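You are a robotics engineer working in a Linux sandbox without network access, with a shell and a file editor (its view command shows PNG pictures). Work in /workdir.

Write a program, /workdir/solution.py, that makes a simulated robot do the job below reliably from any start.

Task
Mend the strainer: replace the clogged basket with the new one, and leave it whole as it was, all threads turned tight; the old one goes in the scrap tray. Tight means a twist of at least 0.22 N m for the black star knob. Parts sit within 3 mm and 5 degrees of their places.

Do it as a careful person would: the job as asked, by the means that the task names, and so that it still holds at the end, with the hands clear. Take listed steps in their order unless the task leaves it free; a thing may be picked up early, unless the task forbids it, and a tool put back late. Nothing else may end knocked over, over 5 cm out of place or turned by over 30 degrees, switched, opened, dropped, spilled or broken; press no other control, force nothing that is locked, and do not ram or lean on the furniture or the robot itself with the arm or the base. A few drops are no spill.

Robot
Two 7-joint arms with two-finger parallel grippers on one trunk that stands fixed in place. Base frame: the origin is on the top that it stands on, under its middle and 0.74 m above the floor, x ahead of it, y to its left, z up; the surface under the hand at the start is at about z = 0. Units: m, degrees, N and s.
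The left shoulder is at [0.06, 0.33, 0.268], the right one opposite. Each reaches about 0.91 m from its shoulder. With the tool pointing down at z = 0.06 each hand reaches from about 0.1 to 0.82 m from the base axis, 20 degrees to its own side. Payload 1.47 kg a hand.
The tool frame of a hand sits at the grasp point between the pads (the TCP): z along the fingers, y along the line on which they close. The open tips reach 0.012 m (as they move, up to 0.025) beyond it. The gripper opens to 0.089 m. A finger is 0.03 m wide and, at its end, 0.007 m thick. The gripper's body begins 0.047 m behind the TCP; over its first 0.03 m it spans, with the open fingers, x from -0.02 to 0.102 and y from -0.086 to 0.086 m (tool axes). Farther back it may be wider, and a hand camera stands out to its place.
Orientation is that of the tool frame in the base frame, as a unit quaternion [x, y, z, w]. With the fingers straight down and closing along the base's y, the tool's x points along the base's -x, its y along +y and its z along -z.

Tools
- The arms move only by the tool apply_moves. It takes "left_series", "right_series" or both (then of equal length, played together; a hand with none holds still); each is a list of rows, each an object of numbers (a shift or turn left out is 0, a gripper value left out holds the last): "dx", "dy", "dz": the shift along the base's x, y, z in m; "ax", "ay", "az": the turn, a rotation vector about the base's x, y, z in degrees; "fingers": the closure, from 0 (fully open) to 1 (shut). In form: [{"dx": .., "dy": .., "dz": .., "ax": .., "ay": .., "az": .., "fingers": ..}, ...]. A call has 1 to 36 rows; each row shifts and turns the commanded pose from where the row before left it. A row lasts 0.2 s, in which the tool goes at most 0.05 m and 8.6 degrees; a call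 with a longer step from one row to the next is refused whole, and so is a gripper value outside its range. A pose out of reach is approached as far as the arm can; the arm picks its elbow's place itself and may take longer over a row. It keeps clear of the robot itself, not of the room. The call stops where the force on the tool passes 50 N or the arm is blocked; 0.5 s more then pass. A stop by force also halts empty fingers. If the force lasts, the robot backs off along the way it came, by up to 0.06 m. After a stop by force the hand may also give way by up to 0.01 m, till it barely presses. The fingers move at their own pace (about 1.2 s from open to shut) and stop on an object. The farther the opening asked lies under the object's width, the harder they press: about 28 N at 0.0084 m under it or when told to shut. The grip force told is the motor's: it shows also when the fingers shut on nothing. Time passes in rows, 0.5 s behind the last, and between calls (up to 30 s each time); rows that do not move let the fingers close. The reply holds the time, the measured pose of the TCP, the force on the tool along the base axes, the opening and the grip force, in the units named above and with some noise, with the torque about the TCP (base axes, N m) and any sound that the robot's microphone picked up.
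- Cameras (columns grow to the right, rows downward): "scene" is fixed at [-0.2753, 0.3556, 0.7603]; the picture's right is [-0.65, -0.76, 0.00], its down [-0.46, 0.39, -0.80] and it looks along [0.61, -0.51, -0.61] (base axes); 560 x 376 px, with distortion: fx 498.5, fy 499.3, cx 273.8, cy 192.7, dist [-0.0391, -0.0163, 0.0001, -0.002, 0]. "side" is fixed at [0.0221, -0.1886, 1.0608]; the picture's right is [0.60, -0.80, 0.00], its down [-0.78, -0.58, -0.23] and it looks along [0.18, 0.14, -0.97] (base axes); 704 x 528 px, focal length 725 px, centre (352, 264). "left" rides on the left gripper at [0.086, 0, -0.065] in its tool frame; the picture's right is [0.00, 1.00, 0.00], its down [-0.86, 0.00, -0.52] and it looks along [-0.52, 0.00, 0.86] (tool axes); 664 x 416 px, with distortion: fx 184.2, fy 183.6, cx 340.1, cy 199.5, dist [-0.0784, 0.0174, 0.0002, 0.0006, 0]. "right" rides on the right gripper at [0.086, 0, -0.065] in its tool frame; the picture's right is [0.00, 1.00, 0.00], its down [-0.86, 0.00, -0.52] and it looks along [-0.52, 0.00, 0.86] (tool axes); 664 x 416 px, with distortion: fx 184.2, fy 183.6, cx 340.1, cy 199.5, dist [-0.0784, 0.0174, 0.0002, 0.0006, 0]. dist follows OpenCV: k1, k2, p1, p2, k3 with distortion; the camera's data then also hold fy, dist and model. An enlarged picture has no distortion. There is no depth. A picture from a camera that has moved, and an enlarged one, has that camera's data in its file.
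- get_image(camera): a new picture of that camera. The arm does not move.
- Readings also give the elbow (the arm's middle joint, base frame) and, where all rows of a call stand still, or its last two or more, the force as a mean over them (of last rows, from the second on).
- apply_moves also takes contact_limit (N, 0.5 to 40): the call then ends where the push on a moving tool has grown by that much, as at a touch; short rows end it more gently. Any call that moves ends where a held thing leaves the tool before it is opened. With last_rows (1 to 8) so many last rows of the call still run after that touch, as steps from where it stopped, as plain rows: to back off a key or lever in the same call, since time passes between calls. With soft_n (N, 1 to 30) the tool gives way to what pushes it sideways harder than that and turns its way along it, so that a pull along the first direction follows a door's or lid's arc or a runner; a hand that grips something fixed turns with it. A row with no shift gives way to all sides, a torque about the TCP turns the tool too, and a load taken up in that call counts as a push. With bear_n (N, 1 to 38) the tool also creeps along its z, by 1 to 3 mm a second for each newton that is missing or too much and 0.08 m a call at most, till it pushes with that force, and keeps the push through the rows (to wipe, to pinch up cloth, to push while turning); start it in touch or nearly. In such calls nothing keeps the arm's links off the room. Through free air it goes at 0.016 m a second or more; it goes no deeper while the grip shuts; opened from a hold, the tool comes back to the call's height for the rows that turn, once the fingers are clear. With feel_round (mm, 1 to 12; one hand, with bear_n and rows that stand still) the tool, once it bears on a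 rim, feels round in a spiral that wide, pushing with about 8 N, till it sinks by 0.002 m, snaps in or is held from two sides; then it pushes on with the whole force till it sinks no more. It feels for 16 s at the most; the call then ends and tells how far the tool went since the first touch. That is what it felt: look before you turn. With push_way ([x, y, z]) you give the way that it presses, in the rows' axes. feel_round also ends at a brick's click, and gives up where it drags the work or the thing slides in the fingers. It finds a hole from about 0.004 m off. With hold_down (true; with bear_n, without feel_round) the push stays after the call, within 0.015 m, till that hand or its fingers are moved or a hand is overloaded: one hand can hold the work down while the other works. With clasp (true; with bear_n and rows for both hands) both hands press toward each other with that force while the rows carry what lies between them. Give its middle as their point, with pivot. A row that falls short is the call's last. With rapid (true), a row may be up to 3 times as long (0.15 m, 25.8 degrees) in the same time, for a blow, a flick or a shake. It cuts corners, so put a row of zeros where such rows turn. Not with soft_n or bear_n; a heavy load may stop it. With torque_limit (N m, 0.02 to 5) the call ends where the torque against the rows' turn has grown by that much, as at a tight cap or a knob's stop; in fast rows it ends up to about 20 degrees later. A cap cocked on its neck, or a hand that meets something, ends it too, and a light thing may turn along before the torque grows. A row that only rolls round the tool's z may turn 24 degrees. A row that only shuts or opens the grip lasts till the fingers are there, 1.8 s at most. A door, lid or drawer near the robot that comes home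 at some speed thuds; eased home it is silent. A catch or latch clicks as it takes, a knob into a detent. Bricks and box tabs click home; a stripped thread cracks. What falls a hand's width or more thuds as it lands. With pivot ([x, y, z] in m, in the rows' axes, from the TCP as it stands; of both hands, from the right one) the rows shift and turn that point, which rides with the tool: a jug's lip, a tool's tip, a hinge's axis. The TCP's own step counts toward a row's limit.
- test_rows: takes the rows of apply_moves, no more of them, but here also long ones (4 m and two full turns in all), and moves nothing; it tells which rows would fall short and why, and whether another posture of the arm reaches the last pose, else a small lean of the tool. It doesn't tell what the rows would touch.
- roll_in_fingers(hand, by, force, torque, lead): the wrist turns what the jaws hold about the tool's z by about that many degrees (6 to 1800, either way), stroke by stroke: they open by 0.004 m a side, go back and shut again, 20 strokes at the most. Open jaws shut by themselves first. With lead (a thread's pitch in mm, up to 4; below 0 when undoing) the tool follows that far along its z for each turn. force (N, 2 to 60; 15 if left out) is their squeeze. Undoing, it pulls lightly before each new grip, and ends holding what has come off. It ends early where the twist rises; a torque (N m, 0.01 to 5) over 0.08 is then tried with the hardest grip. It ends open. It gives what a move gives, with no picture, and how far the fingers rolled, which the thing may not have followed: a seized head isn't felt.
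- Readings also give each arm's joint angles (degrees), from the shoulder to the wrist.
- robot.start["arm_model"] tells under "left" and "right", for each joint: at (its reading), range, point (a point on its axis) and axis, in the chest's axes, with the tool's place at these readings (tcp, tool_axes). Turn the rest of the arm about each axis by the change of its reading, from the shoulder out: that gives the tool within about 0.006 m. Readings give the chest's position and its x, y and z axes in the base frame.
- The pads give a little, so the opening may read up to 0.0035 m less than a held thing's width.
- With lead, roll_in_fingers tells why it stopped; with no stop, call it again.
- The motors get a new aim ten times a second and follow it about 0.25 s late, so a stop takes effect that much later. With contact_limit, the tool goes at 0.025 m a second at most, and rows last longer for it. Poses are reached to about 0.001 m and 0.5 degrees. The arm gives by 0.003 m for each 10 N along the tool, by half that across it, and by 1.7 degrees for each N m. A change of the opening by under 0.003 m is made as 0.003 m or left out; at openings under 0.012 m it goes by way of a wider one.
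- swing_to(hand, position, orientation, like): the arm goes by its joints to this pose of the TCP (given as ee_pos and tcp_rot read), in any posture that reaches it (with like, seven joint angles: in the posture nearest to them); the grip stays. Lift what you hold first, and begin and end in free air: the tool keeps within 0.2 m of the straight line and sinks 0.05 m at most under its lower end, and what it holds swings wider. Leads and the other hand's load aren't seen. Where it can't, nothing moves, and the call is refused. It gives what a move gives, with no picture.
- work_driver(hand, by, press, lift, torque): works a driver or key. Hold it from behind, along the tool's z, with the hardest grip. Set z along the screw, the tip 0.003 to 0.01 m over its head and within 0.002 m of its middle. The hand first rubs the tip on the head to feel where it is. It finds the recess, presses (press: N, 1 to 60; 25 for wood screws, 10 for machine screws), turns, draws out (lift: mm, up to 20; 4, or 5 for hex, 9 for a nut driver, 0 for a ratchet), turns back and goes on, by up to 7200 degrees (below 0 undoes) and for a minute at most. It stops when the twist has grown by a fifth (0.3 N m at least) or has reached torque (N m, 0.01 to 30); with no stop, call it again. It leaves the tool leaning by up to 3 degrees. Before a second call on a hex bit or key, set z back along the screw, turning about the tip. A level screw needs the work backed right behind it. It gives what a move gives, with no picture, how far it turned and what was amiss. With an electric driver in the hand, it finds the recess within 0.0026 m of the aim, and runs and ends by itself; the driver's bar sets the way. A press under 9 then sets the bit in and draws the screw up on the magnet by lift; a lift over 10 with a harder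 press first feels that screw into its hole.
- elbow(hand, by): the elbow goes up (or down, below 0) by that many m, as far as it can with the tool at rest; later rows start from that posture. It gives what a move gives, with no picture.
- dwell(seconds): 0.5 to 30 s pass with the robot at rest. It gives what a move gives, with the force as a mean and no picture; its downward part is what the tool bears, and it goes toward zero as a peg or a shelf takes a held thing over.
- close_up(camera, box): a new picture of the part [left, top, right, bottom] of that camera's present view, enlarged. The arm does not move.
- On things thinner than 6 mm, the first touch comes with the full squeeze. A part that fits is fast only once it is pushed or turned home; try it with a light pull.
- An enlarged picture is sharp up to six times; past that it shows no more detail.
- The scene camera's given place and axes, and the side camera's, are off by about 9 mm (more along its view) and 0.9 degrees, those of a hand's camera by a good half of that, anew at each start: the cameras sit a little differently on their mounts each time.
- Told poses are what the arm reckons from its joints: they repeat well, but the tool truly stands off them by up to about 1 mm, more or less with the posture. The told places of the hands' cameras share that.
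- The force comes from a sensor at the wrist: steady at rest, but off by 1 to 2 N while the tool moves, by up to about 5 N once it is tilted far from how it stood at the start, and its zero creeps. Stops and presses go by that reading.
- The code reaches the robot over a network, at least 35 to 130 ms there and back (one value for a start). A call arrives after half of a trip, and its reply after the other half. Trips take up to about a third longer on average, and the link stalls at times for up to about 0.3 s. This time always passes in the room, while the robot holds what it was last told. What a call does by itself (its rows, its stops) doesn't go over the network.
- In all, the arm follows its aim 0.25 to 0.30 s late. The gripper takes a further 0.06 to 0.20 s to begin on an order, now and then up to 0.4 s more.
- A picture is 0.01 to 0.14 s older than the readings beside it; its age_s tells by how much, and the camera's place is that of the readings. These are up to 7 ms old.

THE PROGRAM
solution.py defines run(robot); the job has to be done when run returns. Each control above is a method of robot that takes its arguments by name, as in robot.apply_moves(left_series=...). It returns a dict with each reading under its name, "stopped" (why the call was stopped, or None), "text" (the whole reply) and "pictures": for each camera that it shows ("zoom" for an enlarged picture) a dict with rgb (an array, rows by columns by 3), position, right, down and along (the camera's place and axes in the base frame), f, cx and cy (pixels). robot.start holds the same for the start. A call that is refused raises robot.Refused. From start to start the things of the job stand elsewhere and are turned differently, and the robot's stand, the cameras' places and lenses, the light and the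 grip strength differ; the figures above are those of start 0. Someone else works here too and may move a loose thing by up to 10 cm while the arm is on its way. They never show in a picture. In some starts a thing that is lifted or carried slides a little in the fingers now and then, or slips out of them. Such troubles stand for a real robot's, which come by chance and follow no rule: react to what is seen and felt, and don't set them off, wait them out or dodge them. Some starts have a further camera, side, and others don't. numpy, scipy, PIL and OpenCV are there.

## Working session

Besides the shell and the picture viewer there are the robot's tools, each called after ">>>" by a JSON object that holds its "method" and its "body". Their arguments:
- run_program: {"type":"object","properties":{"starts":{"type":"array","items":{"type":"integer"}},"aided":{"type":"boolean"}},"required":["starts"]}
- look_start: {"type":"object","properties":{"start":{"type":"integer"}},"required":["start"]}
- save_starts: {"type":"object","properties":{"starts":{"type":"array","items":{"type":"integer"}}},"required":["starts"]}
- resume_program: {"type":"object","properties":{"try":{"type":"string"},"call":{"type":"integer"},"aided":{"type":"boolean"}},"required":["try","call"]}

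Start 0 reads:
clock: 0.0
left_ee_pos: [0.3638, 0.1444, 0.3781]
left_tcp_rot: [0.001, 1.0, -0.001, 0.0]
left_wrist_force: [0.0, 0.0, 0.0]
left_torque: [0.0, 0.0, 0.0]
left_finger_gap: 0.0888
left_gripper_force: 0.0
left_joint angles: [65.2, -25.9, -25.2, 114.4, -10.7, 89.3, -137.7]
left_elbow: [0.044, 0.417, 0.5521]
right_ee_pos: [0.3498, -0.1759, 0.4329]
right_tcp_rot: [0.0, 1.0, 0.0, -0.001]
right_wrist_force: [0.0, 0.0, 0.0]
right_torque: [0.0, 0.0, 0.0]
right_finger_gap: 0.0888
right_gripper_force: 0.1
right_joint angles: [66.3, -28.9, -25.3, 106.7, -12.0, 99.7, -138.2]
right_elbow: [0.04, -0.4309, 0.5472]
chest position: [0.0001, -0.0, 0.2678]
chest axes: [[1.0, 0.0, 0.0], [0.0, 1.0, 0.0], [0.0, 0.0, 1.0]]
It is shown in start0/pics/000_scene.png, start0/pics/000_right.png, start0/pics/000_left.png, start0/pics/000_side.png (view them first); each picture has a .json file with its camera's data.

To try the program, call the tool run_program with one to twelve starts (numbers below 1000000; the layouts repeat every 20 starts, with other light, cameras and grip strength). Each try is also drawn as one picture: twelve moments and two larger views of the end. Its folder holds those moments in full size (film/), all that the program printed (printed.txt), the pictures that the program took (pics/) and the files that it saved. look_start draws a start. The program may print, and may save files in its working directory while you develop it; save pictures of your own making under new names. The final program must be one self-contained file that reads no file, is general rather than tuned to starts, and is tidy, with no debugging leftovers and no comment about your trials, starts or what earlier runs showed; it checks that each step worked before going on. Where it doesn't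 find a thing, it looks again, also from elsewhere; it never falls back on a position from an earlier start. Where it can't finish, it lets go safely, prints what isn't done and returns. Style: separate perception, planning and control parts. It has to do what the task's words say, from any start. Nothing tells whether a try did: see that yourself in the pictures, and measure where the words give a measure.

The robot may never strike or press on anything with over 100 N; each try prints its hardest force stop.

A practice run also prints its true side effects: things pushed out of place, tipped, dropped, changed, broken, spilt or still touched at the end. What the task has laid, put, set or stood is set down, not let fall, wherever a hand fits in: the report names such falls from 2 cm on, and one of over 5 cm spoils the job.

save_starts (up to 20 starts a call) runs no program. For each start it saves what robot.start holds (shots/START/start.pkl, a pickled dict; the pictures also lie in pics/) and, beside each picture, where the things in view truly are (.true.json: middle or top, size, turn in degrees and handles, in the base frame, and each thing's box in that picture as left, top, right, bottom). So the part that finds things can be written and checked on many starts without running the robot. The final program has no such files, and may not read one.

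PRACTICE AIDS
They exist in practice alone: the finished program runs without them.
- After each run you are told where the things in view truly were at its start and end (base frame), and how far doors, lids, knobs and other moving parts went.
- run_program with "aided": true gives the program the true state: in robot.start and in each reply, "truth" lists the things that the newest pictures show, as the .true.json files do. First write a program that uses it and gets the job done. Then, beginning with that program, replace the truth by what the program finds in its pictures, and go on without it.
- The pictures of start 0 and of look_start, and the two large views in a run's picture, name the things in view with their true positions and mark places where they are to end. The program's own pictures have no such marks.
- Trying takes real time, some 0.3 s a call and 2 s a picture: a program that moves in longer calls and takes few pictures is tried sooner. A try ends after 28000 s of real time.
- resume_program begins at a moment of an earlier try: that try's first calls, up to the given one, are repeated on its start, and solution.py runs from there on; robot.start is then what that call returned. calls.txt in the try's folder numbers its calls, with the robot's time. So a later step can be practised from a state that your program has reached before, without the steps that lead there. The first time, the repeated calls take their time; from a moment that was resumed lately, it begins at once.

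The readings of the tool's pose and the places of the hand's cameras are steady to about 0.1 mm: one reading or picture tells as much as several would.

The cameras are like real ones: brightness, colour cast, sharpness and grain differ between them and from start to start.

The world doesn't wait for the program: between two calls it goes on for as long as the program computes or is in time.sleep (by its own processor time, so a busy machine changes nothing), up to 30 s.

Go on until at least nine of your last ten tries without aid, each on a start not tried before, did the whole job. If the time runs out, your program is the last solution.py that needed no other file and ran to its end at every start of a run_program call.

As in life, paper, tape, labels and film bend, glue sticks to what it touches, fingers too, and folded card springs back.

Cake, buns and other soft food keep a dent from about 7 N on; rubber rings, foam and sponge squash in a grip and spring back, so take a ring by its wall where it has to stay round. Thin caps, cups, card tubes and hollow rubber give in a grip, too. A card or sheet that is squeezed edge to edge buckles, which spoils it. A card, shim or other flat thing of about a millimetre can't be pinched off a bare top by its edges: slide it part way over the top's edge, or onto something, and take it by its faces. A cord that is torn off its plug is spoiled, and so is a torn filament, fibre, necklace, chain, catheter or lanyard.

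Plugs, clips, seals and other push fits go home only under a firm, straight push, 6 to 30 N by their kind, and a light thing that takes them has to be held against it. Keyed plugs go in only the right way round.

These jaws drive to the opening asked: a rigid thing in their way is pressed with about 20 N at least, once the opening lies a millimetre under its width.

```bash
cd /workdir; ls -laR . | head -50; nproc; free -g; python3 -c "import numpy, scipy, cv2, PIL; print(numpy.__version__, scipy.__version__, cv2.__version__, PIL.__version__)"; python3 --version
```

```text
.:
total 16
drwxr-xr-x  4 agent agent 4096 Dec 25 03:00 .
drwxr-xr-x 22 root  root  4096 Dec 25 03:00 ..
drwxr-xr-x  2 agent agent 4096 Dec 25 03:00 pics
drwxr-xr-x  3 agent agent 4096 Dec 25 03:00 start0

./pics:
total 8
drwxr-xr-x 2 agent agent 4096 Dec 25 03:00 .
drwxr-xr-x 4 agent agent 4096 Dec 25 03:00 ..

./start0:
total 12
drwxr-xr-x 3 agent agent 4096 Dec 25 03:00 .
drwxr-xr-x 4 agent agent 4096 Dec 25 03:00 ..
drwxr-xr-x 2 agent agent 4096 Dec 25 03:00 pics

./start0/pics:
total 1580
drwxr-xr-x 2 agent agent   4096 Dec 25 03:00 .
drwxr-xr-x 3 agent agent   4096 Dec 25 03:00 ..
-rw-r--r-- 1 agent agent    274 Jan  1  1970 000_left.json
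-rw-r--r-- 1 agent agent 381531 Jan  1  1970 000_left.png
-rw-r--r-- 1 agent agent    273 Jan  1  1970 000_right.json
-rw-r--r-- 1 agent agent 324675 Jan  1  1970 000_right.png
-rw-r--r-- 1 agent agent    278 Jan  1  1970 000_scene.json
-rw-r--r-- 1 agent agent 340933 Jan  1  1970 000_scene.png
-rw-r--r-- 1 agent agent    199 Jan  1  1970 000_side.json
-rw-r--r-- 1 agent agent 534073 Jan  1  1970 000_side.png
2
               total        used        free      shared  buff/cache   available
Mem:               3           0           3           0           0           3
Swap:              0           0           0
2.3.5 1.16.1 4.12.0 12.3.0
Python 3.13.15
```

View /workdir/start0/pics/000_scene.png

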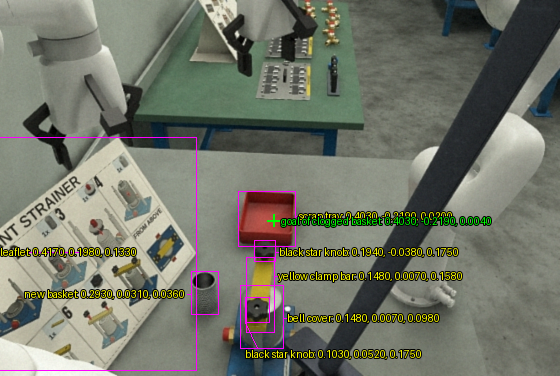

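View /workdir/start0/pics/000_side.png

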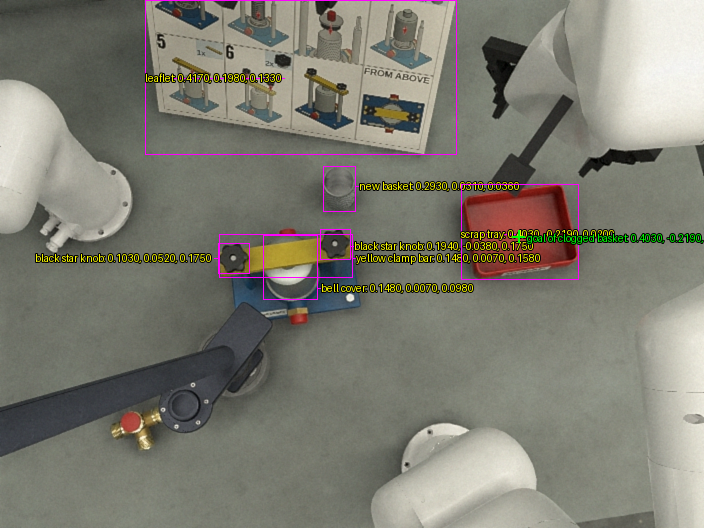

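View /workdir/start0/pics/000_left.png

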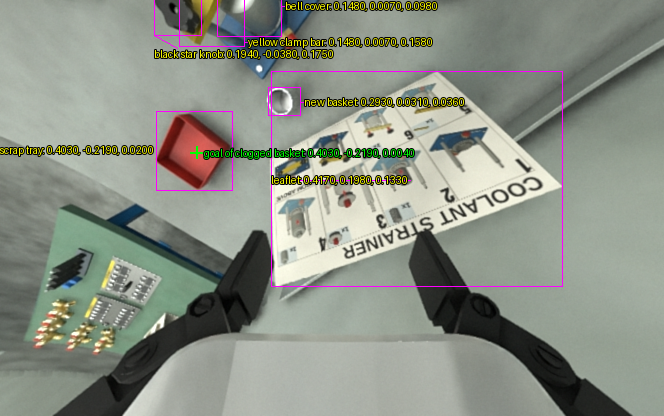

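View /workdir/start0/pics/000_right.png

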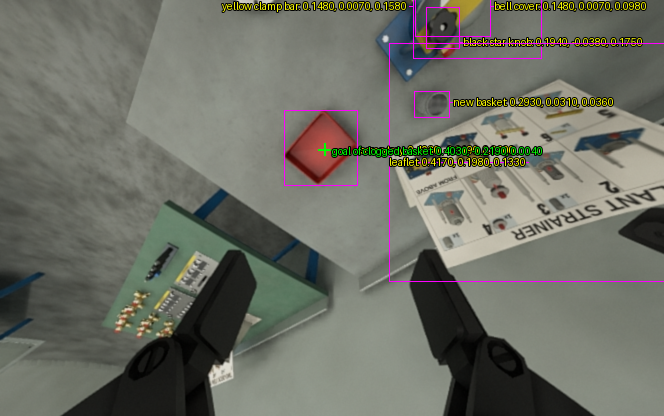

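>>> {"method": "save_starts", "body": {"starts": [0,1,2,3,4,5,6,7,8,9,10,11,12,13,14,15,16,17,18,19]}}

```text
shots/0: start.pkl, pics/000_scene.true.json, pics/000_right.true.json, pics/000_left.true.json, pics/000_side.true.json
shots/1: start.pkl, pics/000_scene.true.json, pics/000_right.true.json, pics/000_left.true.json, pics/000_side.true.json
shots/2: start.pkl, pics/000_scene.true.json, pics/000_right.true.json, pics/000_left.true.json, pics/000_side.true.json
shots/3: start.pkl, pics/000_scene.true.json, pics/000_right.true.json, pics/000_left.true.json, pics/000_side.true.json
shots/4: start.pkl, pics/000_scene.true.json, pics/000_right.true.json, pics/000_left.true.json, pics/000_side.true.json
shots/5: start.pkl, pics/000_scene.true.json, pics/000_right.true.json, pics/000_left.true.json, pics/000_side.true.json
shots/6: start.pkl, pics/000_scene.true.json, pics/000_right.true.json, pics/000_left.true.json, pics/000_side.true.json
shots/7: start.pkl, pics/000_scene.true.json, pics/000_right.true.json, pics/000_left.true.json, pics/000_side.true.json
shots/8: start.pkl, pics/000_scene.true.json, pics/000_right.true.json, pics/000_left.true.json, pics/000_side.true.json
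shots/9: start.pkl, pics/000_scene.true.json, pics/000_right.true.json, pics/000_left.true.json, pics/000_side.true.json
shots/10: start.pkl, pics/000_scene.true.json, pics/000_right.true.json, pics/000_left.true.json, pics/000_side.true.json
shots/11: start.pkl, pics/000_scene.true.json, pics/000_right.true.json, pics/000_left.true.json, pics/000_side.true.json
shots/12: start.pkl, pics/000_scene.true.json, pics/000_right.true.json, pics/000_left.true.json, pics/000_side.true.json
shots/13: start.pkl, pics/000_scene.true.json, pics/000_right.true.json, pics/000_left.true.json, pics/000_side.true.json
shots/14: start.pkl, pics/000_scene.true.json, pics/000_right.true.json, pics/000_left.true.json, pics/000_side.true.json
shots/15: start.pkl, pics/000_scene.true.json, pics/000_right.true.json, pics/000_left.true.json, pics/000_side.true.json
shots/16: start.pkl, pics/000_scene.true.json, pics/000_right.true.json, pics/000_left.true.json, pics/000_side.true.json
shots/17: start.pkl, pics/000_scene.true.json, pics/000_right.true.json, pics/000_left.true.json, pics/000_side.true.json
shots/18: start.pkl, pics/000_scene.true.json, pics/000_right.true.json, pics/000_left.true.json, pics/000_side.true.json
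shots/19: start.pkl, pics/000_scene.true.json, pics/000_right.true.json, pics/000_left.true.json, pics/000_side.true.json
```

```bash
cd /workdir; for f in start0/pics/*.json; do echo $f; cat $f; echo; done
```

```text
start0/pics/000_left.json
{"position": [0.2773, 0.1432, 0.4425], "right": [0.0014, 1.0, -0.0014], "down": [0.8553, -0.0005, 0.5182], "along": [0.5182, -0.002, -0.8553], "f": 184.2, "cx": 340.1, "cy": 199.5, "fy": 183.6, "dist": [-0.0784, 0.0174, 0.0002, 0.0006, 0], "model": "radial", "age_s": 0.106}
start0/pics/000_right.json
{"position": [0.263, -0.1754, 0.4971], "right": [0.0007, 1.0, 0.0011], "down": [0.8561, -0.0011, 0.5168], "along": [0.5168, 0.0006, -0.8561], "f": 184.2, "cx": 340.1, "cy": 199.5, "fy": 183.6, "dist": [-0.0784, 0.0174, 0.0002, 0.0006, 0], "model": "radial", "age_s": 0.101}
start0/pics/000_scene.json
{"position": [-0.2753, 0.3556, 0.7603], "right": [-0.6466, -0.7629, 0.0], "down": [-0.4617, 0.3913, -0.796], "along": [0.6073, -0.5147, -0.6053], "f": 498.5, "cx": 273.8, "cy": 192.7, "fy": 499.3, "dist": [-0.0391, -0.0163, 0.0001, -0.002, 0], "model": "radial", "age_s": 0.135}
start0/pics/000_side.json
{"position": [0.0221, -0.1886, 1.0608], "right": [0.5963, -0.8027, 0.0], "down": [-0.7818, -0.5808, -0.2269], "along": [0.1821, 0.1353, -0.9739], "f": 725.3, "cx": 352.0, "cy": 264.0, "age_s": 0.123}
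```

```bash
cd /workdir; ls shots/0 shots/0/pics; cat shots/0/pics/000_scene.true.json; echo; cat shots/0/pics/000_side.true.json; echo; python3 -c "
import pickle
d=pickle.load(open('shots/0/start.pkl','rb'))
for k,v in d.items():
    if k=='pictures':
        for c,p in v.items(): print(c,{a:(b.shape if a=='rgb' else b) for a,b in p.items()})
    else: print(k,v)
"
```

```text
shots/0:
pics
start.pkl

shots/0/pics:
000_left.json
000_left.png
000_left.true.json
000_right.json
000_right.png
000_right.true.json
000_scene.json
000_scene.png
000_scene.true.json
000_side.json
000_side.png
000_side.true.json
{"time_s": 0.0, "things": [{"name": "new basket", "centre": [0.293, 0.031, 0.036], "size": [0.046, 0.046, 0.072], "yaw": 72.0, "tilt": 0, "foot_top_z": [0.0, 0.072], "box": [191, 271, 218, 314]}, {"name": "bell cover", "centre": [0.148, 0.007, 0.098], "size": [0.072, 0.072, 0.108], "yaw": -45.0, "tilt": 0, "foot_top_z": [0.044, 0.152], "box": [240, 285, 283, 348]}, {"name": "yellow clamp bar", "centre": [0.148, 0.007, 0.158], "size": [0.168, 0.03, 0.012], "yaw": -45.0, "tilt": 0, "foot_top_z": [0.152, 0.164], "box": [246, 257, 274, 332]}, {"name": "black star knob", "centre": [0.103, 0.052, 0.175], "size": [0.035, 0.035, 0.022], "yaw": -45.0, "tilt": 0, "foot_top_z": [0.164, 0.186], "box": [245, 297, 269, 322]}, {"name": "black star knob", "centre": [0.194, -0.038, 0.175], "size": [0.035, 0.035, 0.022], "yaw": -45.0, "tilt": 0, "foot_top_z": [0.164, 0.186], "box": [254, 240, 275, 261]}, {"name": "scrap tray", "top": [0.403, -0.219, 0.004], "size": [0.144, 0.114], "yaw": -45.0}, {"name": "leaflet", "centre": [0.417, 0.198, 0.133], "size": [0.42, 0.193, 0.265], "yaw": -63.0, "tilt": 0, "foot_top_z": [0.0, 0.265], "box": [-20, 137, 196, 370]}, {"name": "scrap tray", "centre":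 [0.403, -0.219, 0.02], "size": [0.15, 0.12, 0.04], "yaw": -45.0, "tilt": 0, "foot_top_z": [0.0, 0.04], "box": [238, 191, 295, 246]}]}
{"time_s": 0.0, "things": [{"name": "new basket", "centre": [0.293, 0.031, 0.036], "size": [0.046, 0.046, 0.072], "yaw": 72.0, "tilt": 0, "foot_top_z": [0.0, 0.072], "box": [323, 166, 355, 211]}, {"name": "bell cover", "centre": [0.148, 0.007, 0.098], "size": [0.072, 0.072, 0.108], "yaw": -45.0, "tilt": 0, "foot_top_z": [0.044, 0.152], "box": [263, 235, 317, 299]}, {"name": "yellow clamp bar", "centre": [0.148, 0.007, 0.158], "size": [0.168, 0.03, 0.012], "yaw": -45.0, "tilt": 0, "foot_top_z": [0.152, 0.164], "box": [219, 234, 352, 277]}, {"name": "black star knob", "centre": [0.103, 0.052, 0.175], "size": [0.035, 0.035, 0.022], "yaw": -45.0, "tilt": 0, "foot_top_z": [0.164, 0.186], "box": [218, 243, 249, 273]}, {"name": "black star knob", "centre": [0.194, -0.038, 0.175], "size": [0.035, 0.035, 0.022], "yaw": -45.0, "tilt": 0, "foot_top_z": [0.164, 0.186], "box": [320, 229, 350, 259]}, {"name": "scrap tray", "top": [0.403, -0.219, 0.004], "size": [0.144, 0.114], "yaw": -45.0}, {"name": "leaflet", "centre": [0.417, 0.198, 0.133], "size": [0.42, 0.193, 0.265], "yaw": -63.0, "tilt": 0, "foot_top_z": [0.0, 0.265], "box": [145, 0, 456, 154]}, {"name": "scrap tray", "centre": [0.403, -0.219, 0.02], "size": [0.15, 0.12, 0.04], "yaw": -45.0, "tilt": 0, "foot_top_z": [0.0, 0.04], "box": [461, 184, 578, 279]}]}
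stopped None
text clock: 0.0
left_ee_pos: [0.3638, 0.1444, 0.3781]
left_tcp_rot: [0.001, 1.0, -0.001, 0.0]
left_wrist_force: [0.0, 0.0, 0.0]
left_torque: [0.0, 0.0, 0.0]
left_finger_gap: 0.0888
left_gripper_force: 0.0
left_joint angles: [65.2, -25.9, -25.2, 114.4, -10.7, 89.3, -137.7]
left_elbow: [0.044, 0.417, 0.5521]
right_ee_pos: [0.3498, -0.1759, 0.4329]
right_tcp_rot: [0.0, 1.0, 0.0, -0.001]
right_wrist_force: [0.0, 0.0, 0.0]
right_torque: [0.0, 0.0, 0.0]
right_finger_gap: 0.0888
right_gripper_force: 0.1
right_joint angles: [66.3, -28.9, -25.3, 106.7, -12.0, 99.7, -138.2]
right_elbow: [0.04, -0.4309, 0.5472]
chest position: [0.0001, -0.0, 0.2678]
chest axes: [[1.0, 0.0, 0.0], [0.0, 1.0, 0.0], [0.0, 0.0, 1.0]]
clock 0.0
left_ee_pos [0.3638, 0.1444, 0.3781]
left_tcp_rot [0.001, 1.0, -0.001, 0.0]
left_wrist_force [0.0, 0.0, 0.0]
left_torque [0.0, 0.0, 0.0]
left_finger_gap 0.0888
left_gripper_force 0.0
left_joint angles [65.2, -25.9, -25.2, 114.4, -10.7, 89.3, -137.7]
left_elbow [0.044, 0.417, 0.5521]
right_ee_pos [0.3498, -0.1759, 0.4329]
right_tcp_rot [0.0, 1.0, 0.0, -0.001]
right_wrist_force [0.0, 0.0, 0.0]
right_torque [0.0, 0.0, 0.0]
right_finger_gap 0.0888
right_gripper_force 0.1
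right_joint angles [66.3, -28.9, -25.3, 106.7, -12.0, 99.7, -138.2]
right_elbow [0.04, -0.4309, 0.5472]
chest position [0.0001, -0.0, 0.2678]
chest axes [[1.0, 0.0, 0.0], [0.0, 1.0, 0.0], [0.0, 0.0, 1.0]]
scene {'position': array([-0.2753,  0.3556,  0.7603]), 'right': array([-0.6466, -0.7629,  0.    ]), 'down': array([-0.4617,  0.3913, -0.796 ]), 'along': array([ 0.6073, -0.5147, -0.6053]), 'f': 498.5, 'cx': 273.8, 'cy': 192.7, 'fy': 499.3, 'dist': array([-0.0391, -0.0163,  0.0001, -0.002 ,  0.    ]), 'model': 'radial', 'age_s': 0.135, 'rgb': (376, 560, 3)}
right {'position': array([ 0.263 , -0.1754,  0.4971]), 'right': array([7.0e-04, 1.0e+00, 1.1e-03]), 'down': array([ 0.8561, -0.0011,  0.5168]), 'along': array([ 5.168e-01,  6.000e-04, -8.561e-01]), 'f': 184.2, 'cx': 340.1, 'cy': 199.5, 'fy': 183.6, 'dist': array([-0.0784,  0.0174,  0.0002,  0.0006,  0.    ]), 'model': 'radial', 'age_s': 0.101, 'rgb': (416, 664, 3)}
left {'position': array([0.2773, 0.1432, 0.4425]), 'right': array([ 0.0014,  1.    , -0.0014]), 'down': array([ 8.553e-01, -5.000e-04,  5.182e-01]), 'along': array([ 0.5182, -0.002 , -0.8553]), 'f': 184.2, 'cx': 340.1, 'cy': 199.5, 'fy': 183.6, 'dist': array([-0.0784,  0.0174,  0.0002,  0.0006,  0.    ]), 'model': 'radial', 'age_s': 0.106, 'rgb': (416, 664, 3)}
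side {'position': array([ 0.0221, -0.1886,  1.0608]), 'right': array([ 0.5963, -0.8027,  0.    ]), 'down': array([-0.7818, -0.5808, -0.2269]), 'along': array([ 0.1821,  0.1353, -0.9739]), 'f': 725.3, 'cx': 352.0, 'cy': 264.0, 'age_s': 0.123, 'rgb': (528, 704, 3)}
arm_model {'left': {'at': [65.2, -25.94, -25.17, 114.4, -10.67, 89.3, -137.66], 'range': [[-175.0, 175.0], [-116.0, 118.0], [-175.0, 175.0], [-3.0, 181.0], [-175.0, 175.0], [-95.0, 178.0], [-175.0, 175.0]], 'point': [[0.06, 0.33, 0.0], [0.06, 0.33, 0.0], [0.0062, 0.4464, 0.2635], [0.0444, 0.4169, 0.2843], [0.3076, 0.196, 0.3567], [0.3076, 0.196, 0.3567], [0.3638, 0.1446, 0.2598]], 'axis': [[0.0, 0.0, -1.0], [0.9078, 0.4194, 0.0], [0.1835, -0.3971, -0.8992], [0.6612, 0.7268, -0.1861], [-0.7383, 0.6744, 0.0109], [0.6744, 0.7383, -0.001], [-0.0003, 0.0016, 1.0]], 'slides': [False, False, False, False, False, False, False], 'tcp': [0.3638, 0.1444, 0.11], 'tool_axes': [[-1.0, 0.0013, -0.0003], [0.0013, 1.0, -0.0016], [0.0003, -0.0016, -1.0]]}, 'right': {'at': [66.29, -28.94, -25.3, 106.71, -12.04, 99.66, -138.19], 'range': [[-175.0, 175.0], [-116.0, 118.0], [-175.0, 175.0], [-3.0, 181.0], [-175.0, 175.0], [-95.0, 178.0], [-175.0, 175.0]], 'point': [[0.06, -0.33, 0.0], [0.06, -0.33, 0.0], [0.003, -0.4598, 0.2564], [0.0402, -0.4308, 0.2794], [0.2935, -0.2265, 0.4114], [0.2935, -0.2265, 0.4114], [0.3501, -0.1758, 0.3144]], 'axis': [[0.0, 0.0, 1.0], [-0.9156, 0.4021, 0.0], [-0.1946, -0.4431, 0.8751], [-0.6773, 0.706, 0.2069], [0.7355, 0.6565, 0.1674], [-0.6661, 0.7459, 0.0012], [-0.0012, 0.0006, -1.0]], 'slides': [False, False, False, False, False, False, False], 'tcp': [0.3499, -0.1758, 0.1646], 'tool_axes': [[-1.0, 0.0008, 0.0012], [0.0008, 1.0, 0.0006], [-0.0012, 0.0006, -1.0]]}}
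```

```bash
cd /workdir; python3 -c "
import pickle,json,glob
for s in range(20):
    d=pickle.load(open(f'shots/{s}/start.pkl','rb'))
    print('==',s,list(d['pictures']), d['left_ee_pos'],d['right_ee_pos'],d['chest position'] if 'chest position' in d else '')
    print('  scene',d['pictures']['scene']['position'],d['pictures']['scene']['rgb'].shape,d['pictures']['scene']['f'],'side',d['pictures']['side']['position'],d['pictures']['side']['rgb'].shape,d['pictures']['left']['rgb'].shape,d['pictures']['left']['f'])
    seen={}
    for f in glob.glob(f'shots/{s}/pics/*.true.json'):
        t=json.load(open(f))
        t=t if isinstance(t,list) else t.get('things',t)
        for o in t:
            k=json.dumps({a:b for a,b in o.items() if a!='box'})
            seen[k]=1
    for k in sorted(seen): print('   ',k)
" | head -150
```

```text
== 0 ['scene', 'right', 'left', 'side'] [0.3638, 0.1444, 0.3781] [0.3498, -0.1759, 0.4329] [0.0001, -0.0, 0.2678]
  scene [-0.2753  0.3556  0.7603] (376, 560, 3) 498.5 side [ 0.0221 -0.1886  1.0608] (528, 704, 3) (416, 664, 3) 184.2
    {"name": "bell cover", "centre": [0.148, 0.007, 0.098], "size": [0.072, 0.072, 0.108], "yaw": -45.0, "tilt": 0, "foot_top_z": [0.044, 0.152]}
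    {"name": "black star knob", "centre": [0.103, 0.052, 0.175], "size": [0.035, 0.035, 0.022], "yaw": -45.0, "tilt": 0, "foot_top_z": [0.164, 0.186]}
    {"name": "black star knob", "centre": [0.194, -0.038, 0.175], "size": [0.035, 0.035, 0.022], "yaw": -45.0, "tilt": 0, "foot_top_z": [0.164, 0.186]}
    {"name": "leaflet", "centre": [0.417, 0.198, 0.133], "size": [0.42, 0.193, 0.265], "yaw": -63.0, "tilt": 0, "foot_top_z": [0.0, 0.265]}
    {"name": "new basket", "centre": [0.293, 0.031, 0.036], "size": [0.046, 0.046, 0.072], "yaw": 72.0, "tilt": 0, "foot_top_z": [0.0, 0.072]}
    {"name": "scrap tray", "centre": [0.403, -0.219, 0.02], "size": [0.15, 0.12, 0.04], "yaw": -45.0, "tilt": 0, "foot_top_z": [0.0, 0.04]}
    {"name": "scrap tray", "top": [0.403, -0.219, 0.004], "size": [0.144, 0.114], "yaw": -45.0}
    {"name": "yellow clamp bar", "centre": [0.148, 0.007, 0.158], "size": [0.168, 0.03, 0.012], "yaw": -45.0, "tilt": 0, "foot_top_z": [0.152, 0.164]}
== 1 ['scene', 'right', 'left', 'side'] [0.3143, -0.0628, 0.4064] [0.3492, -0.464, 0.4652] [0.0, -0.0, 0.2679]
  scene [-0.097  -0.0292  0.7772] (376, 560, 3) 278.6 side [ 0.2184 -0.0698  1.1281] (528, 704, 3) (416, 664, 3) 184.2
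    {"name": "bell cover", "centre": [0.26, -0.15, 0.098], "size": [0.072, 0.072, 0.108], "yaw": -90.0, "tilt": 0, "foot_top_z": [0.044, 0.152]}
    {"name": "black star knob", "centre": [0.26, -0.086, 0.175], "size": [0.035, 0.035, 0.022], "yaw": -90.0, "tilt": 0, "foot_top_z": [0.164, 0.186]}
    {"name": "black star knob", "centre": [0.26, -0.214, 0.175], "size": [0.035, 0.035, 0.022], "yaw": -90.0, "tilt": 0, "foot_top_z": [0.164, 0.186]}
    {"name": "leaflet", "centre": [0.513, -0.054, 0.133], "size": [0.42, 0.193, 0.265], "yaw": -92.0, "tilt": 0, "foot_top_z": [0.0, 0.265]}
    {"name": "new basket", "centre": [0.151, -0.197, 0.036], "size": [0.046, 0.046, 0.072], "yaw": 54.0, "tilt": 0, "foot_top_z": [0.0, 0.072]}
    {"name": "scrap tray", "top": [0.28, -0.49, 0.004], "size": [0.144, 0.114], "yaw": -90.0}
    {"name": "yellow clamp bar", "centre": [0.26, -0.15, 0.158], "size": [0.168, 0.03, 0.012], "yaw": -90.0, "tilt": 0, "foot_top_z": [0.152, 0.164]}
== 2 ['scene', 'right', 'left', 'side'] [0.3192, -0.0284, 0.4587] [0.4013, -0.4915, 0.3676] [0.0, -0.0, 0.268]
  scene [-0.0322  0.1897  0.8972] (376, 560, 3) 394.4 side [-0.1213 -0.3086  1.3631] (528, 704, 3) (416, 664, 3) 184.2
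    {"name": "bell cover", "centre": [0.31, -0.1, 0.098], "size": [0.072, 0.072, 0.108], "yaw": -90.0, "tilt": 0, "foot_top_z": [0.044, 0.152]}
    {"name": "black star knob", "centre": [0.31, -0.036, 0.175], "size": [0.035, 0.035, 0.022], "yaw": -90.0, "tilt": 0, "foot_top_z": [0.164, 0.186]}
    {"name": "black star knob", "centre": [0.31, -0.164, 0.175], "size": [0.035, 0.035, 0.022], "yaw": -90.0, "tilt": 0, "foot_top_z": [0.164, 0.186]}
    {"name": "new basket", "centre": [0.218, -0.002, 0.036], "size": [0.046, 0.046, 0.072], "yaw": -47.0, "tilt": 0, "foot_top_z": [0.0, 0.072]}
    {"name": "scrap tray", "centre": [0.33, -0.44, 0.02], "size": [0.15, 0.12, 0.04], "yaw": -90.0, "tilt": 0, "foot_top_z": [0.0, 0.04]}
    {"name": "scrap tray", "top": [0.33, -0.44, 0.004], "size": [0.144, 0.114], "yaw": -90.0}
    {"name": "yellow clamp bar", "centre": [0.31, -0.1, 0.158], "size": [0.168, 0.03, 0.012], "yaw": -90.0, "tilt": 0, "foot_top_z": [0.152, 0.164]}
== 3 ['scene', 'right', 'left', 'side'] [0.3169, -0.0456, 0.4173] [0.4469, -0.4426, 0.368] [0.0001, 0.0001, 0.268]
  scene [-0.422   0.4203  1.0464] (376, 560, 3) 498.5 side [-0.0177 -0.0879  1.0389] (528, 704, 3) (416, 664, 3) 184.2
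    {"name": "bell cover", "centre": [0.26, -0.05, 0.098], "size": [0.072, 0.072, 0.108], "yaw": -90.0, "tilt": 0, "foot_top_z": [0.044, 0.152]}
    {"name": "black star knob", "centre": [0.26, -0.114, 0.175], "size": [0.035, 0.035, 0.022], "yaw": -90.0, "tilt": 0, "foot_top_z": [0.164, 0.186]}
    {"name": "black star knob", "centre": [0.26, 0.014, 0.175], "size": [0.035, 0.035, 0.022], "yaw": -90.0, "tilt": 0, "foot_top_z": [0.164, 0.186]}
    {"name": "leaflet", "centre": [0.502, -0.025, 0.133], "size": [0.42, 0.193, 0.265], "yaw": -79.0, "tilt": 0, "foot_top_z": [0.0, 0.265]}
    {"name": "new basket", "centre": [0.199, -0.241, 0.036], "size": [0.046, 0.046, 0.072], "yaw": -33.0, "tilt": 0, "foot_top_z": [0.0, 0.072]}
    {"name": "scrap tray", "centre": [0.28, -0.39, 0.02], "size": [0.15, 0.12, 0.04], "yaw": -90.0, "tilt": 0, "foot_top_z": [0.0, 0.04]}
    {"name": "scrap tray", "top": [0.28, -0.39, 0.004], "size": [0.144, 0.114], "yaw": -90.0}
    {"name": "yellow clamp bar", "centre": [0.26, -0.05, 0.158], "size": [0.168, 0.03, 0.012], "yaw": -90.0, "tilt": 0, "foot_top_z": [0.152, 0.164]}
== 4 ['scene', 'right', 'left', 'side'] [0.3667, 0.1376, 0.4646] [0.3701, -0.1255, 0.452] [0.0, -0.0, 0.268]
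  scene [0.8288 0.4558 0.6753] (376, 560, 3) 406.0 side [0.4265 0.0617 1.1039] (528, 704, 3) (416, 664, 3) 184.2
    {"name": "bell cover", "centre": [0.5, -0.01, 0.098], "size": [0.072, 0.072, 0.108], "yaw": 180.0, "tilt": 0, "foot_top_z": [0.044, 0.152]}
    {"name": "black star knob", "centre": [0.436, -0.01, 0.175], "size": [0.035, 0.035, 0.022], "yaw": -180.0, "tilt": 0, "foot_top_z": [0.164, 0.186]}
    {"name": "black star knob", "centre": [0.564, -0.01, 0.175], "size": [0.035, 0.035, 0.022], "yaw": -180.0, "tilt": 0, "foot_top_z": [0.164, 0.186]}
    {"name": "leaflet", "centre": [0.514, -0.257, 0.076], "size": [0.42, 0.193, 0.265], "yaw": 161.0, "tilt": 99, "foot_top_z": [-0.04, 0.191]}
    {"name": "new basket", "centre": [0.502, 0.174, 0.036], "size": [0.046, 0.046, 0.072], "yaw": 94.0, "tilt": 0, "foot_top_z": [0.0, 0.072]}
    {"name": "scrap tray", "top": [0.16, -0.03, 0.004], "size": [0.144, 0.114], "yaw": 180.0}
    {"name": "yellow clamp bar", "centre": [0.5, -0.01, 0.158], "size": [0.168, 0.03, 0.012], "yaw": 180.0, "tilt": 0, "foot_top_z": [0.152, 0.164]}
== 5 ['scene', 'right', 'left', 'side'] [0.4296, 0.4273, 0.3623] [0.3913, 0.0123, 0.3957] [-0.0, -0.0002, 0.2681]
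  scene [0.2384 0.8737 0.6747] (376, 560, 3) 498.5 side [0.0085 0.1541 1.0433] (528, 704, 3) (416, 664, 3) 184.2
    {"name": "bell cover", "centre": [0.361, 0.205, 0.098], "size": [0.072, 0.072, 0.108], "yaw": -135.0, "tilt": 0, "foot_top_z": [0.044, 0.152]}
    {"name": "black star knob", "centre": [0.315, 0.16, 0.175], "size": [0.035, 0.035, 0.022], "yaw": -135.0, "tilt": 0, "foot_top_z": [0.164, 0.186]}
    {"name": "black star knob", "centre": [0.406, 0.25, 0.175], "size": [0.035, 0.035, 0.022], "yaw": -135.0, "tilt": 0, "foot_top_z": [0.164, 0.186]}
    {"name": "leaflet", "centre": [0.563, 0.019, 0.133], "size": [0.42, 0.193, 0.265], "yaw": -127.0, "tilt": 0, "foot_top_z": [0.0, 0.265]}
    {"name": "new basket", "centre": [0.244, 0.096, 0.036], "size": [0.046, 0.046, 0.072], "yaw": 46.0, "tilt": 0, "foot_top_z": [0.0, 0.072]}
    {"name": "red-plugged valve body", "centre": [0.399, 0.506, 0.027], "size": [0.076, 0.051, 0.054], "yaw": -122.0, "tilt": 0, "foot_top_z": [0.0, 0.054]}
    {"name": "scrap tray", "top": [0.134, -0.05, 0.004], "size": [0.144, 0.114], "yaw": -135.0}
    {"name": "yellow clamp bar", "centre": [0.361, 0.205, 0.158], "size": [0.168, 0.03, 0.012], "yaw": -135.0, "tilt": 0, "foot_top_z": [0.152, 0.164]}
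== 6 ['scene', 'right', 'left', 'side'] [0.3528, 0.1695, 0.3952] [0.3666, -0.138, 0.3995] [0.0001, -0.0001, 0.2679]
  scene [ 0.2414 -0.7813  0.6796] (376, 560, 3) 498.5 side [0.1963 0.0744 1.1169] (528, 704, 3) (416, 664, 3) 184.2
    {"name": "bell cover", "centre": [0.148, 0.007, 0.098], "size": [0.072, 0.072, 0.108], "yaw": -45.0, "tilt": 0, "foot_top_z": [0.044, 0.152]}
    {"name": "black star knob", "centre": [0.103, 0.052, 0.175], "size": [0.035, 0.035, 0.022], "yaw": -45.0, "tilt": 0, "foot_top_z": [0.164, 0.186]}
    {"name": "black star knob", "centre": [0.194, -0.038, 0.175], "size": [0.035, 0.035, 0.022], "yaw": -45.0, "tilt": 0, "foot_top_z": [0.164, 0.186]}
    {"name": "leaflet", "centre": [0.347, 0.332, 0.133], "size": [0.42, 0.193, 0.265], "yaw": -47.0, "tilt": 0, "foot_top_z": [0.0, 0.265]}
    {"name": "new basket", "centre": [0.31, 0.041, 0.036], "size": [0.046, 0.046, 0.072], "yaw": -107.0, "tilt": 0, "foot_top_z": [0.0, 0.072]}
    {"name": "scrap tray", "centre": [0.366, -0.137, 0.02], "size": [0.15, 0.12, 0.04], "yaw": 115.0, "tilt": 0, "foot_top_z": [0.0, 0.04]}
    {"name": "scrap tray", "top": [0.366, -0.137, 0.004], "size": [0.144, 0.114], "yaw": 115.0}
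    {"name": "yellow clamp bar", "centre": [0.148, 0.007, 0.158], "size": [0.168, 0.03, 0.012], "yaw": -45.0, "tilt": 0, "foot_top_z": [0.152, 0.164]}
== 7 ['scene', 'right', 'left', 'side'] [0.3916, 0.002, 0.4066] [0.3188, -0.3354, 0.4029] [0.0001, 0.0001, 0.268]
  scene [-0.3007  0.2743  0.8554] (376, 560, 3) 498.5 side [-0.0634 -0.2811  1.1017] (528, 704, 3) (416, 664, 3) 184.2
    {"name": "bell cover", "centre": [0.31, -0.1, 0.098], "size": [0.072, 0.072, 0.108], "yaw": -90.0, "tilt": 0, "foot_top_z": [0.044, 0.152]}
    {"name": "black star knob", "centre": [0.31, -0.036, 0.175], "size": [0.035, 0.035, 0.022], "yaw": -90.0, "tilt": 0, "foot_top_z": [0.164, 0.186]}
    {"name": "black star knob", "centre": [0.31, -0.164, 0.175], "size": [0.035, 0.035, 0.022], "yaw": -90.0, "tilt": 0, "foot_top_z": [0.164, 0.186]}
    {"name": "leaflet", "centre": [0.522, 0.015, 0.133], "size": [0.42, 0.193, 0.265], "yaw": -90.0, "tilt": 0, "foot_top_z": [0.0, 0.265]}
    {"name": "new basket", "centre": [0.186, -0.146, 0.036], "size": [0.046, 0.046, 0.072], "yaw": 99.0, "tilt": 0, "foot_top_z": [0.0, 0.072]}
    {"name": "scrap tray", "centre": [0.33, -0.44, 0.02], "size": [0.15, 0.12, 0.04], "yaw": -90.0, "tilt": 0, "foot_top_z": [0.0, 0.04]}
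    {"name": "scrap tray", "top": [0.33, -0.44, 0.004], "size": [0.144, 0.114], "yaw": -90.0}
    {"name": "yellow clamp bar", "centre": [0.31, -0.1, 0.158], "size": [0.168, 0.03, 0.012], "yaw": -90.0, "tilt": 0, "foot_top_z": [0.152, 0.164]}
== 8 ['scene', 'right', 'left', 'side'] [0.391, -0.0228, 0.4132] [0.3599, -0.4405, 0.4655] [0.0, 0.0001, 0.2678]
  scene [-0.1133  0.3656  0.7792] (376, 560, 3) 498.5 side [-0.0842  0.0325  1.3855] (528, 704, 3) (416, 664, 3) 184.2
    {"name": "bell cover", "centre": [0.31, -0.1, 0.098], "size": [0.072, 0.072, 0.108], "yaw": -90.0, "tilt": 0, "foot_top_z": [0.044, 0.152]}
    {"name": "black star knob", "centre": [0.31, -0.036, 0.175], "size": [0.035, 0.035, 0.022], "yaw": -90.0, "tilt": 0, "foot_top_z": [0.164, 0.186]}
    {"name": "black star knob", "centre": [0.31, -0.164, 0.175], "size": [0.035, 0.035, 0.022], "yaw": -90.0, "tilt": 0, "foot_top_z": [0.164, 0.186]}
    {"name": "leaflet", "centre": [0.572, -0.043, 0.133], "size": [0.42, 0.193, 0.265], "yaw": -101.0, "tilt": 0, "foot_top_z": [0.0, 0.265]}
    {"name": "new basket", "centre": [0.314, -0.295, 0.036], "size": [0.046, 0.046, 0.072], "yaw": 113.0, "tilt": 0, "foot_top_z": [0.0, 0.072]}
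    {"name": "scrap tray", "top": [0.33, -0.44, 0.004], "size": [0.144, 0.114], "yaw": -90.0}
    {"name": "yellow clamp bar", "centre": [0.31, -0.1, 0.158], "size": [0.168, 0.03, 0.012], "yaw": -90.0, "tilt": 0, "foot_top_z": [0.152, 0.164]}
== 9 ['scene', 'right', 'left', 'side'] [0.3916, -0.0204, 0.4037] [0.401, -0.4861, 0.412] [-0.0001, -0.0001, 0.2679]
  scene [-0.0649  0.383   0.9246] (376, 560, 3) 498.5 side [-0.1867  0.0922  1.4433] (528, 704, 3) (416, 664, 3) 184.2
    {"name": "bell cover", "centre": [0.21, -0.1, 0.098], "size": [0.072, 0.072, 0.108], "yaw": -90.0, "tilt": 0, "foot_top_z": [0.044, 0.152]}
    {"name": "black star knob", "centre": [0.21, -0.036, 0.175], "size": [0.035, 0.035, 0.022], "yaw": -90.0, "tilt": 0, "foot_top_z": [0.164, 0.186]}
    {"name": "black star knob", "centre": [0.21, -0.164, 0.175], "size": [0.035, 0.035, 0.022], "yaw": -90.0, "tilt": 0, "foot_top_z": [0.164, 0.186]}
    {"name": "leaflet", "centre": [0.535, -0.109, 0.133], "size": [0.42, 0.193, 0.265], "yaw": -100.0, "tilt": 0, "foot_top_z": [0.0, 0.265]}
    {"name": "new basket", "centre": [0.004, -0.223, 0.036], "size": [0.046, 0.046, 0.072], "yaw": 40.0, "tilt": 0, "foot_top_z": [0.0, 0.072]}
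    {"name": "scrap tray", "top": [0.26, -0.338, 0.004], "size": [0.144, 0.114], "yaw": -23.0}
    {"name": "yellow clamp bar", "centre": [0.21, -0.1, 0.158], "size": [0.168, 0.03, 0.012], "yaw": -90.0, "tilt": 0, "foot_top_z": [0.152, 0.164]}
== 10 ['scene', 'right', 'left', 'side'] [0.3478, 0.1806, 0.4704] [0.3503, -0.1748, 0.4196] [-0.0001, -0.0001, 0.268]
  scene [ 1.1176 -0.5367  0.6534] (376, 560, 3) 464.2 side [ 0.5831 -0.3521  1.027 ] (528, 704, 3) (416, 664, 3) 184.2
    {"name": "bell cover", "centre": [0.5, 0.01, 0.098], "size": [0.072, 0.072, 0.108], "yaw": 0.0, "tilt": 0, "foot_top_z": [0.044, 0.152]}
    {"name": "black star knob", "centre": [0.436, 0.01, 0.175], "size": [0.035, 0.035, 0.022], "yaw": 0.0, "tilt": 0, "foot_top_z": [0.164, 0.186]}
    {"name": "black star knob", "centre": [0.564, 0.01, 0.175], "size": [0.035, 0.035, 0.022], "yaw": 0.0, "tilt": 0, "foot_top_z": [0.164, 0.186]}
    {"name": "new basket", "centre": [0.483, -0.104, 0.036], "size": [0.046, 0.046, 0.072], "yaw": 118.0, "tilt": 0, "foot_top_z": [0.0, 0.072]}
    {"name": "red-plugged valve body", "centre": [0.26, -0.176, 0.027], "size": [0.076, 0.051, 0.054], "yaw": 13.0, "tilt": 0, "foot_top_z": [0.0, 0.054]}
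    {"name": "scrap tray", "top": [0.701, 0.071, 0.004], "size": [0.144, 0.114], "yaw": -139.0}
    {"name": "yellow clamp bar", "centre": [0.5, 0.01, 0.158], "size": [0.168, 0.03, 0.012], "yaw": 0.0, "tilt": 0, "foot_top_z": [0.152, 0.164]}
== 11 ['scene', 'right', 'left', 'side'] [0.3732, 0.1183, 0.4578] [0.3459, -0.1825, 0.4699] [-0.0001, 0.0001, 0.2681]
  scene [1.5468 0.7742 1.1585] (376, 560, 3) 498.5 side [0.3233 0.0476 1.1083] (528, 704, 3) (416, 664, 3) 184.2
    {"name": "bell cover", "centre": [0.5, -0.01, 0.098], "size": [0.072, 0.072, 0.108], "yaw": 180.0, "tilt": 0, "foot_top_z": [0.044, 0.152]}
    {"name": "black star knob", "centre": [0.436, -0.01, 0.175], "size": [0.035, 0.035, 0.022], "yaw": -180.0, "tilt": 0, "foot_top_z": [0.164, 0.186]}
    {"name": "black star knob", "centre": [0.564, -0.01, 0.175], "size": [0.035, 0.035, 0.022], "yaw": -180.0, "tilt": 0, "foot_top_z": [0.164, 0.186]}
    {"name": "new basket", "centre": [0.665, -0.04, 0.036], "size": [0.046, 0.046, 0.072], "yaw": 168.0, "tilt": 0, "foot_top_z": [0.0, 0.072]}
    {"name": "scrap tray", "top": [0.16, -0.03, 0.004], "size": [0.144, 0.114], "yaw": 180.0}
    {"name": "yellow clamp bar", "centre": [0.5, -0.01, 0.158], "size": [0.168, 0.03, 0.012], "yaw": 180.0, "tilt": 0, "foot_top_z": [0.152, 0.164]}
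== 12 ['scene', 'right', 'left', 'side'] [0.364, 0.1459, 0.4475] [0.3809, -0.0929, 0.4352] [-0.0, 0.0, 0.2679]
  scene [ 1.1254 -0.415   1.1782] (376, 560, 3) 498.5 side [ 0.4473 -0.1866  1.0082] (528, 704, 3) (416, 664, 3) 184.2
    {"name": "bell cover", "centre": [0.5, 0.01, 0.098], "size": [0.072, 0.072, 0.108], "yaw": 0.0, "tilt": 0, "foot_top_z": [0.044, 0.152]}
    {"name": "black star knob", "centre": [0.436, 0.01, 0.175], "size": [0.035, 0.035, 0.022], "yaw": 0.0, "tilt": 0, "foot_top_z": [0.164, 0.186]}
    {"name": "black star knob", "centre": [0.564, 0.01, 0.175], "size": [0.035, 0.035, 0.022], "yaw": 0.0, "tilt": 0, "foot_top_z": [0.164, 0.186]}
    {"name": "new basket", "centre": [0.605, 0.139, 0.036], "size": [0.046, 0.046, 0.072], "yaw": -148.0, "tilt": 0, "foot_top_z": [0.0, 0.072]}
    {"name": "red-plugged valve body", "centre": [0.26, -0.176, 0.027], "size": [0.076, 0.051, 0.054], "yaw": 13.0, "tilt": 0, "foot_top_z": [0.0, 0.054]}
    {"name": "scrap tray", "top": [0.758, 0.05, 0.004], "size": [0.144, 0.114], "yaw": 97.0}
    {"name": "yellow clamp bar", "centre": [0.5, 0.01, 0.158], "size": [0.168, 0.03, 0.012], "yaw": 0.0, "tilt": 0, "foot_top_z": [0.152, 0.164]}
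== 13 ['scene', 'right', 'left', 'side'] [0.3578, 0.1585, 0.3646] [0.3706, -0.1268, 0.4243] [0.0002, 0.0002, 0.2678]
  scene [ 1.0062 -0.5841  0.754 ] (376, 560, 3) 449.2 side [0.7921 0.0816 1.1129] (528, 704, 3) (416, 664, 3) 184.2
    {"name": "bell cover", "centre": [0.5, 0.01, 0.098], "size": [0.072, 0.072, 0.108], "yaw": 0.0, "tilt": 0, "foot_top_z": [0.044, 0.152]}
    {"name": "black star knob", "centre": [0.436, 0.01, 0.175], "size": [0.035, 0.035, 0.022], "yaw": 0.0, "tilt": 0, "foot_top_z": [0.164, 0.186]}
    {"name": "black star knob", "centre": [0.564, 0.01, 0.175], "size": [0.035, 0.035, 0.022], "yaw": 0.0, "tilt": 0, "foot_top_z": [0.164, 0.186]}
    {"name": "leaflet", "centre": [0.444, 0.36, 0.133], "size": [0.42, 0.193, 0.265], "yaw": -10.0, "tilt": 0, "foot_top_z": [0.0, 0.265]}
    {"name": "new basket", "centre": [0.701, 0.107, 0.036], "size": [0.046, 0.046, 0.072], "yaw": 78.0, "tilt": 0, "foot_top_z": [0.0, 0.072]}
    {"name": "red-plugged valve body", "centre": [0.26, -0.176, 0.027], "size": [0.076, 0.051, 0.054], "yaw": 13.0, "tilt": 0, "foot_top_z": [0.0, 0.054]}
    {"name": "scrap tray", "top": [0.84, 0.03, 0.004], "size": [0.144, 0.114], "yaw": 0.0}
    {"name": "yellow clamp bar", "centre": [0.5, 0.01, 0.158], "size": [0.168, 0.03, 0.012], "yaw": 0.0, "tilt": 0, "foot_top_z": [0.152, 0.164]}
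== 14 ['scene', 'right', 'left', 'side'] [0.3184, -0.0364, 0.4703] [0.3696, -0.3661, 0.3628] [0.0001, 0.0001, 0.268]
  scene [0.6346 0.1905 0.9082] (376, 560, 3) 406.8 side [0.3168 0.5914 0.5799] (528, 704, 3) (416, 664, 3) 184.2
    {"name": "bell cover", "centre": [0.26, -0.05, 0.098], "size": [0.072, 0.072, 0.108], "yaw": -90.0, "tilt": 0, "foot_top_z": [0.044, 0.152]}
    {"name": "black star knob", "centre": [0.26, -0.114, 0.175], "size": [0.035, 0.035, 0.022], "yaw": -90.0, "tilt": 0, "foot_top_z": [0.164, 0.186]}
    {"name": "black star knob", "centre": [0.26, 0.014, 0.175], "size": [0.035, 0.035, 0.022], "yaw": -90.0, "tilt": 0, "foot_top_z": [0.164, 0.186]}
    {"name": "leaflet", "centre": [0.559, -0.091, 0.133], "size": [0.42, 0.193, 0.265], "yaw": -107.0, "tilt": 0, "foot_top_z": [0.0, 0.265]}
    {"name": "new basket", "centre": [0.298, -0.209, 0.036], "size": [0.046, 0.046, 0.072], "yaw": 161.0, "tilt": 0, "foot_top_z": [0.0, 0.072]}
    {"name": "scrap tray", "centre": [0.28, -0.39, 0.02], "size": [0.15, 0.12, 0.04], "yaw": -90.0, "tilt": 0, "foot_top_z": [0.0, 0.04]}
    {"name": "scrap tray", "top": [0.28, -0.39, 0.004], "size": [0.144, 0.114], "yaw": -90.0}
    {"name": "yellow clamp bar", "centre": [0.26, -0.05, 0.158], "size": [0.168, 0.03, 0.012], "yaw": -90.0, "tilt": 0, "foot_top_z": [0.152, 0.164]}
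== 15 ['scene', 'right', 'left', 'side'] [0.3175, -0.0424, 0.4235] [0.4055, -0.5213, 0.4343] [0.0001, -0.0, 0.268]
  scene [-0.5216  0.3753  1.0215] (376, 560, 3) 498.5 side [ 0.1558 -0.2384  1.1045] (528, 704, 3) (416, 664, 3) 184.2
    {"name": "bell cover", "centre": [0.26, -0.05, 0.098], "size": [0.072, 0.072, 0.108], "yaw": -90.0, "tilt": 0, "foot_top_z": [0.044, 0.152]}
    {"name": "black star knob", "centre": [0.26, -0.114, 0.175], "size": [0.035, 0.035, 0.022], "yaw": -90.0, "tilt": 0, "foot_top_z": [0.164, 0.186]}
    {"name": "black star knob", "centre": [0.26, 0.014, 0.175], "size": [0.035, 0.035, 0.022], "yaw": -90.0, "tilt": 0, "foot_top_z": [0.164, 0.186]}
    {"name": "leaflet", "centre": [0.505, 0.064, 0.133], "size": [0.42, 0.193, 0.265], "yaw": -73.0, "tilt": 0, "foot_top_z": [0.0, 0.265]}
    {"name": "new basket", "centre": [0.399, -0.278, 0.036], "size": [0.046, 0.046, 0.072], "yaw": -68.0, "tilt": 0, "foot_top_z": [0.0, 0.072]}
    {"name": "scrap tray", "top": [0.28, -0.39, 0.004], "size": [0.144, 0.114], "yaw": -90.0}
    {"name": "yellow clamp bar", "centre": [0.26, -0.05, 0.158], "size": [0.168, 0.03, 0.012], "yaw": -90.0, "tilt": 0, "foot_top_z": [0.152, 0.164]}
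```

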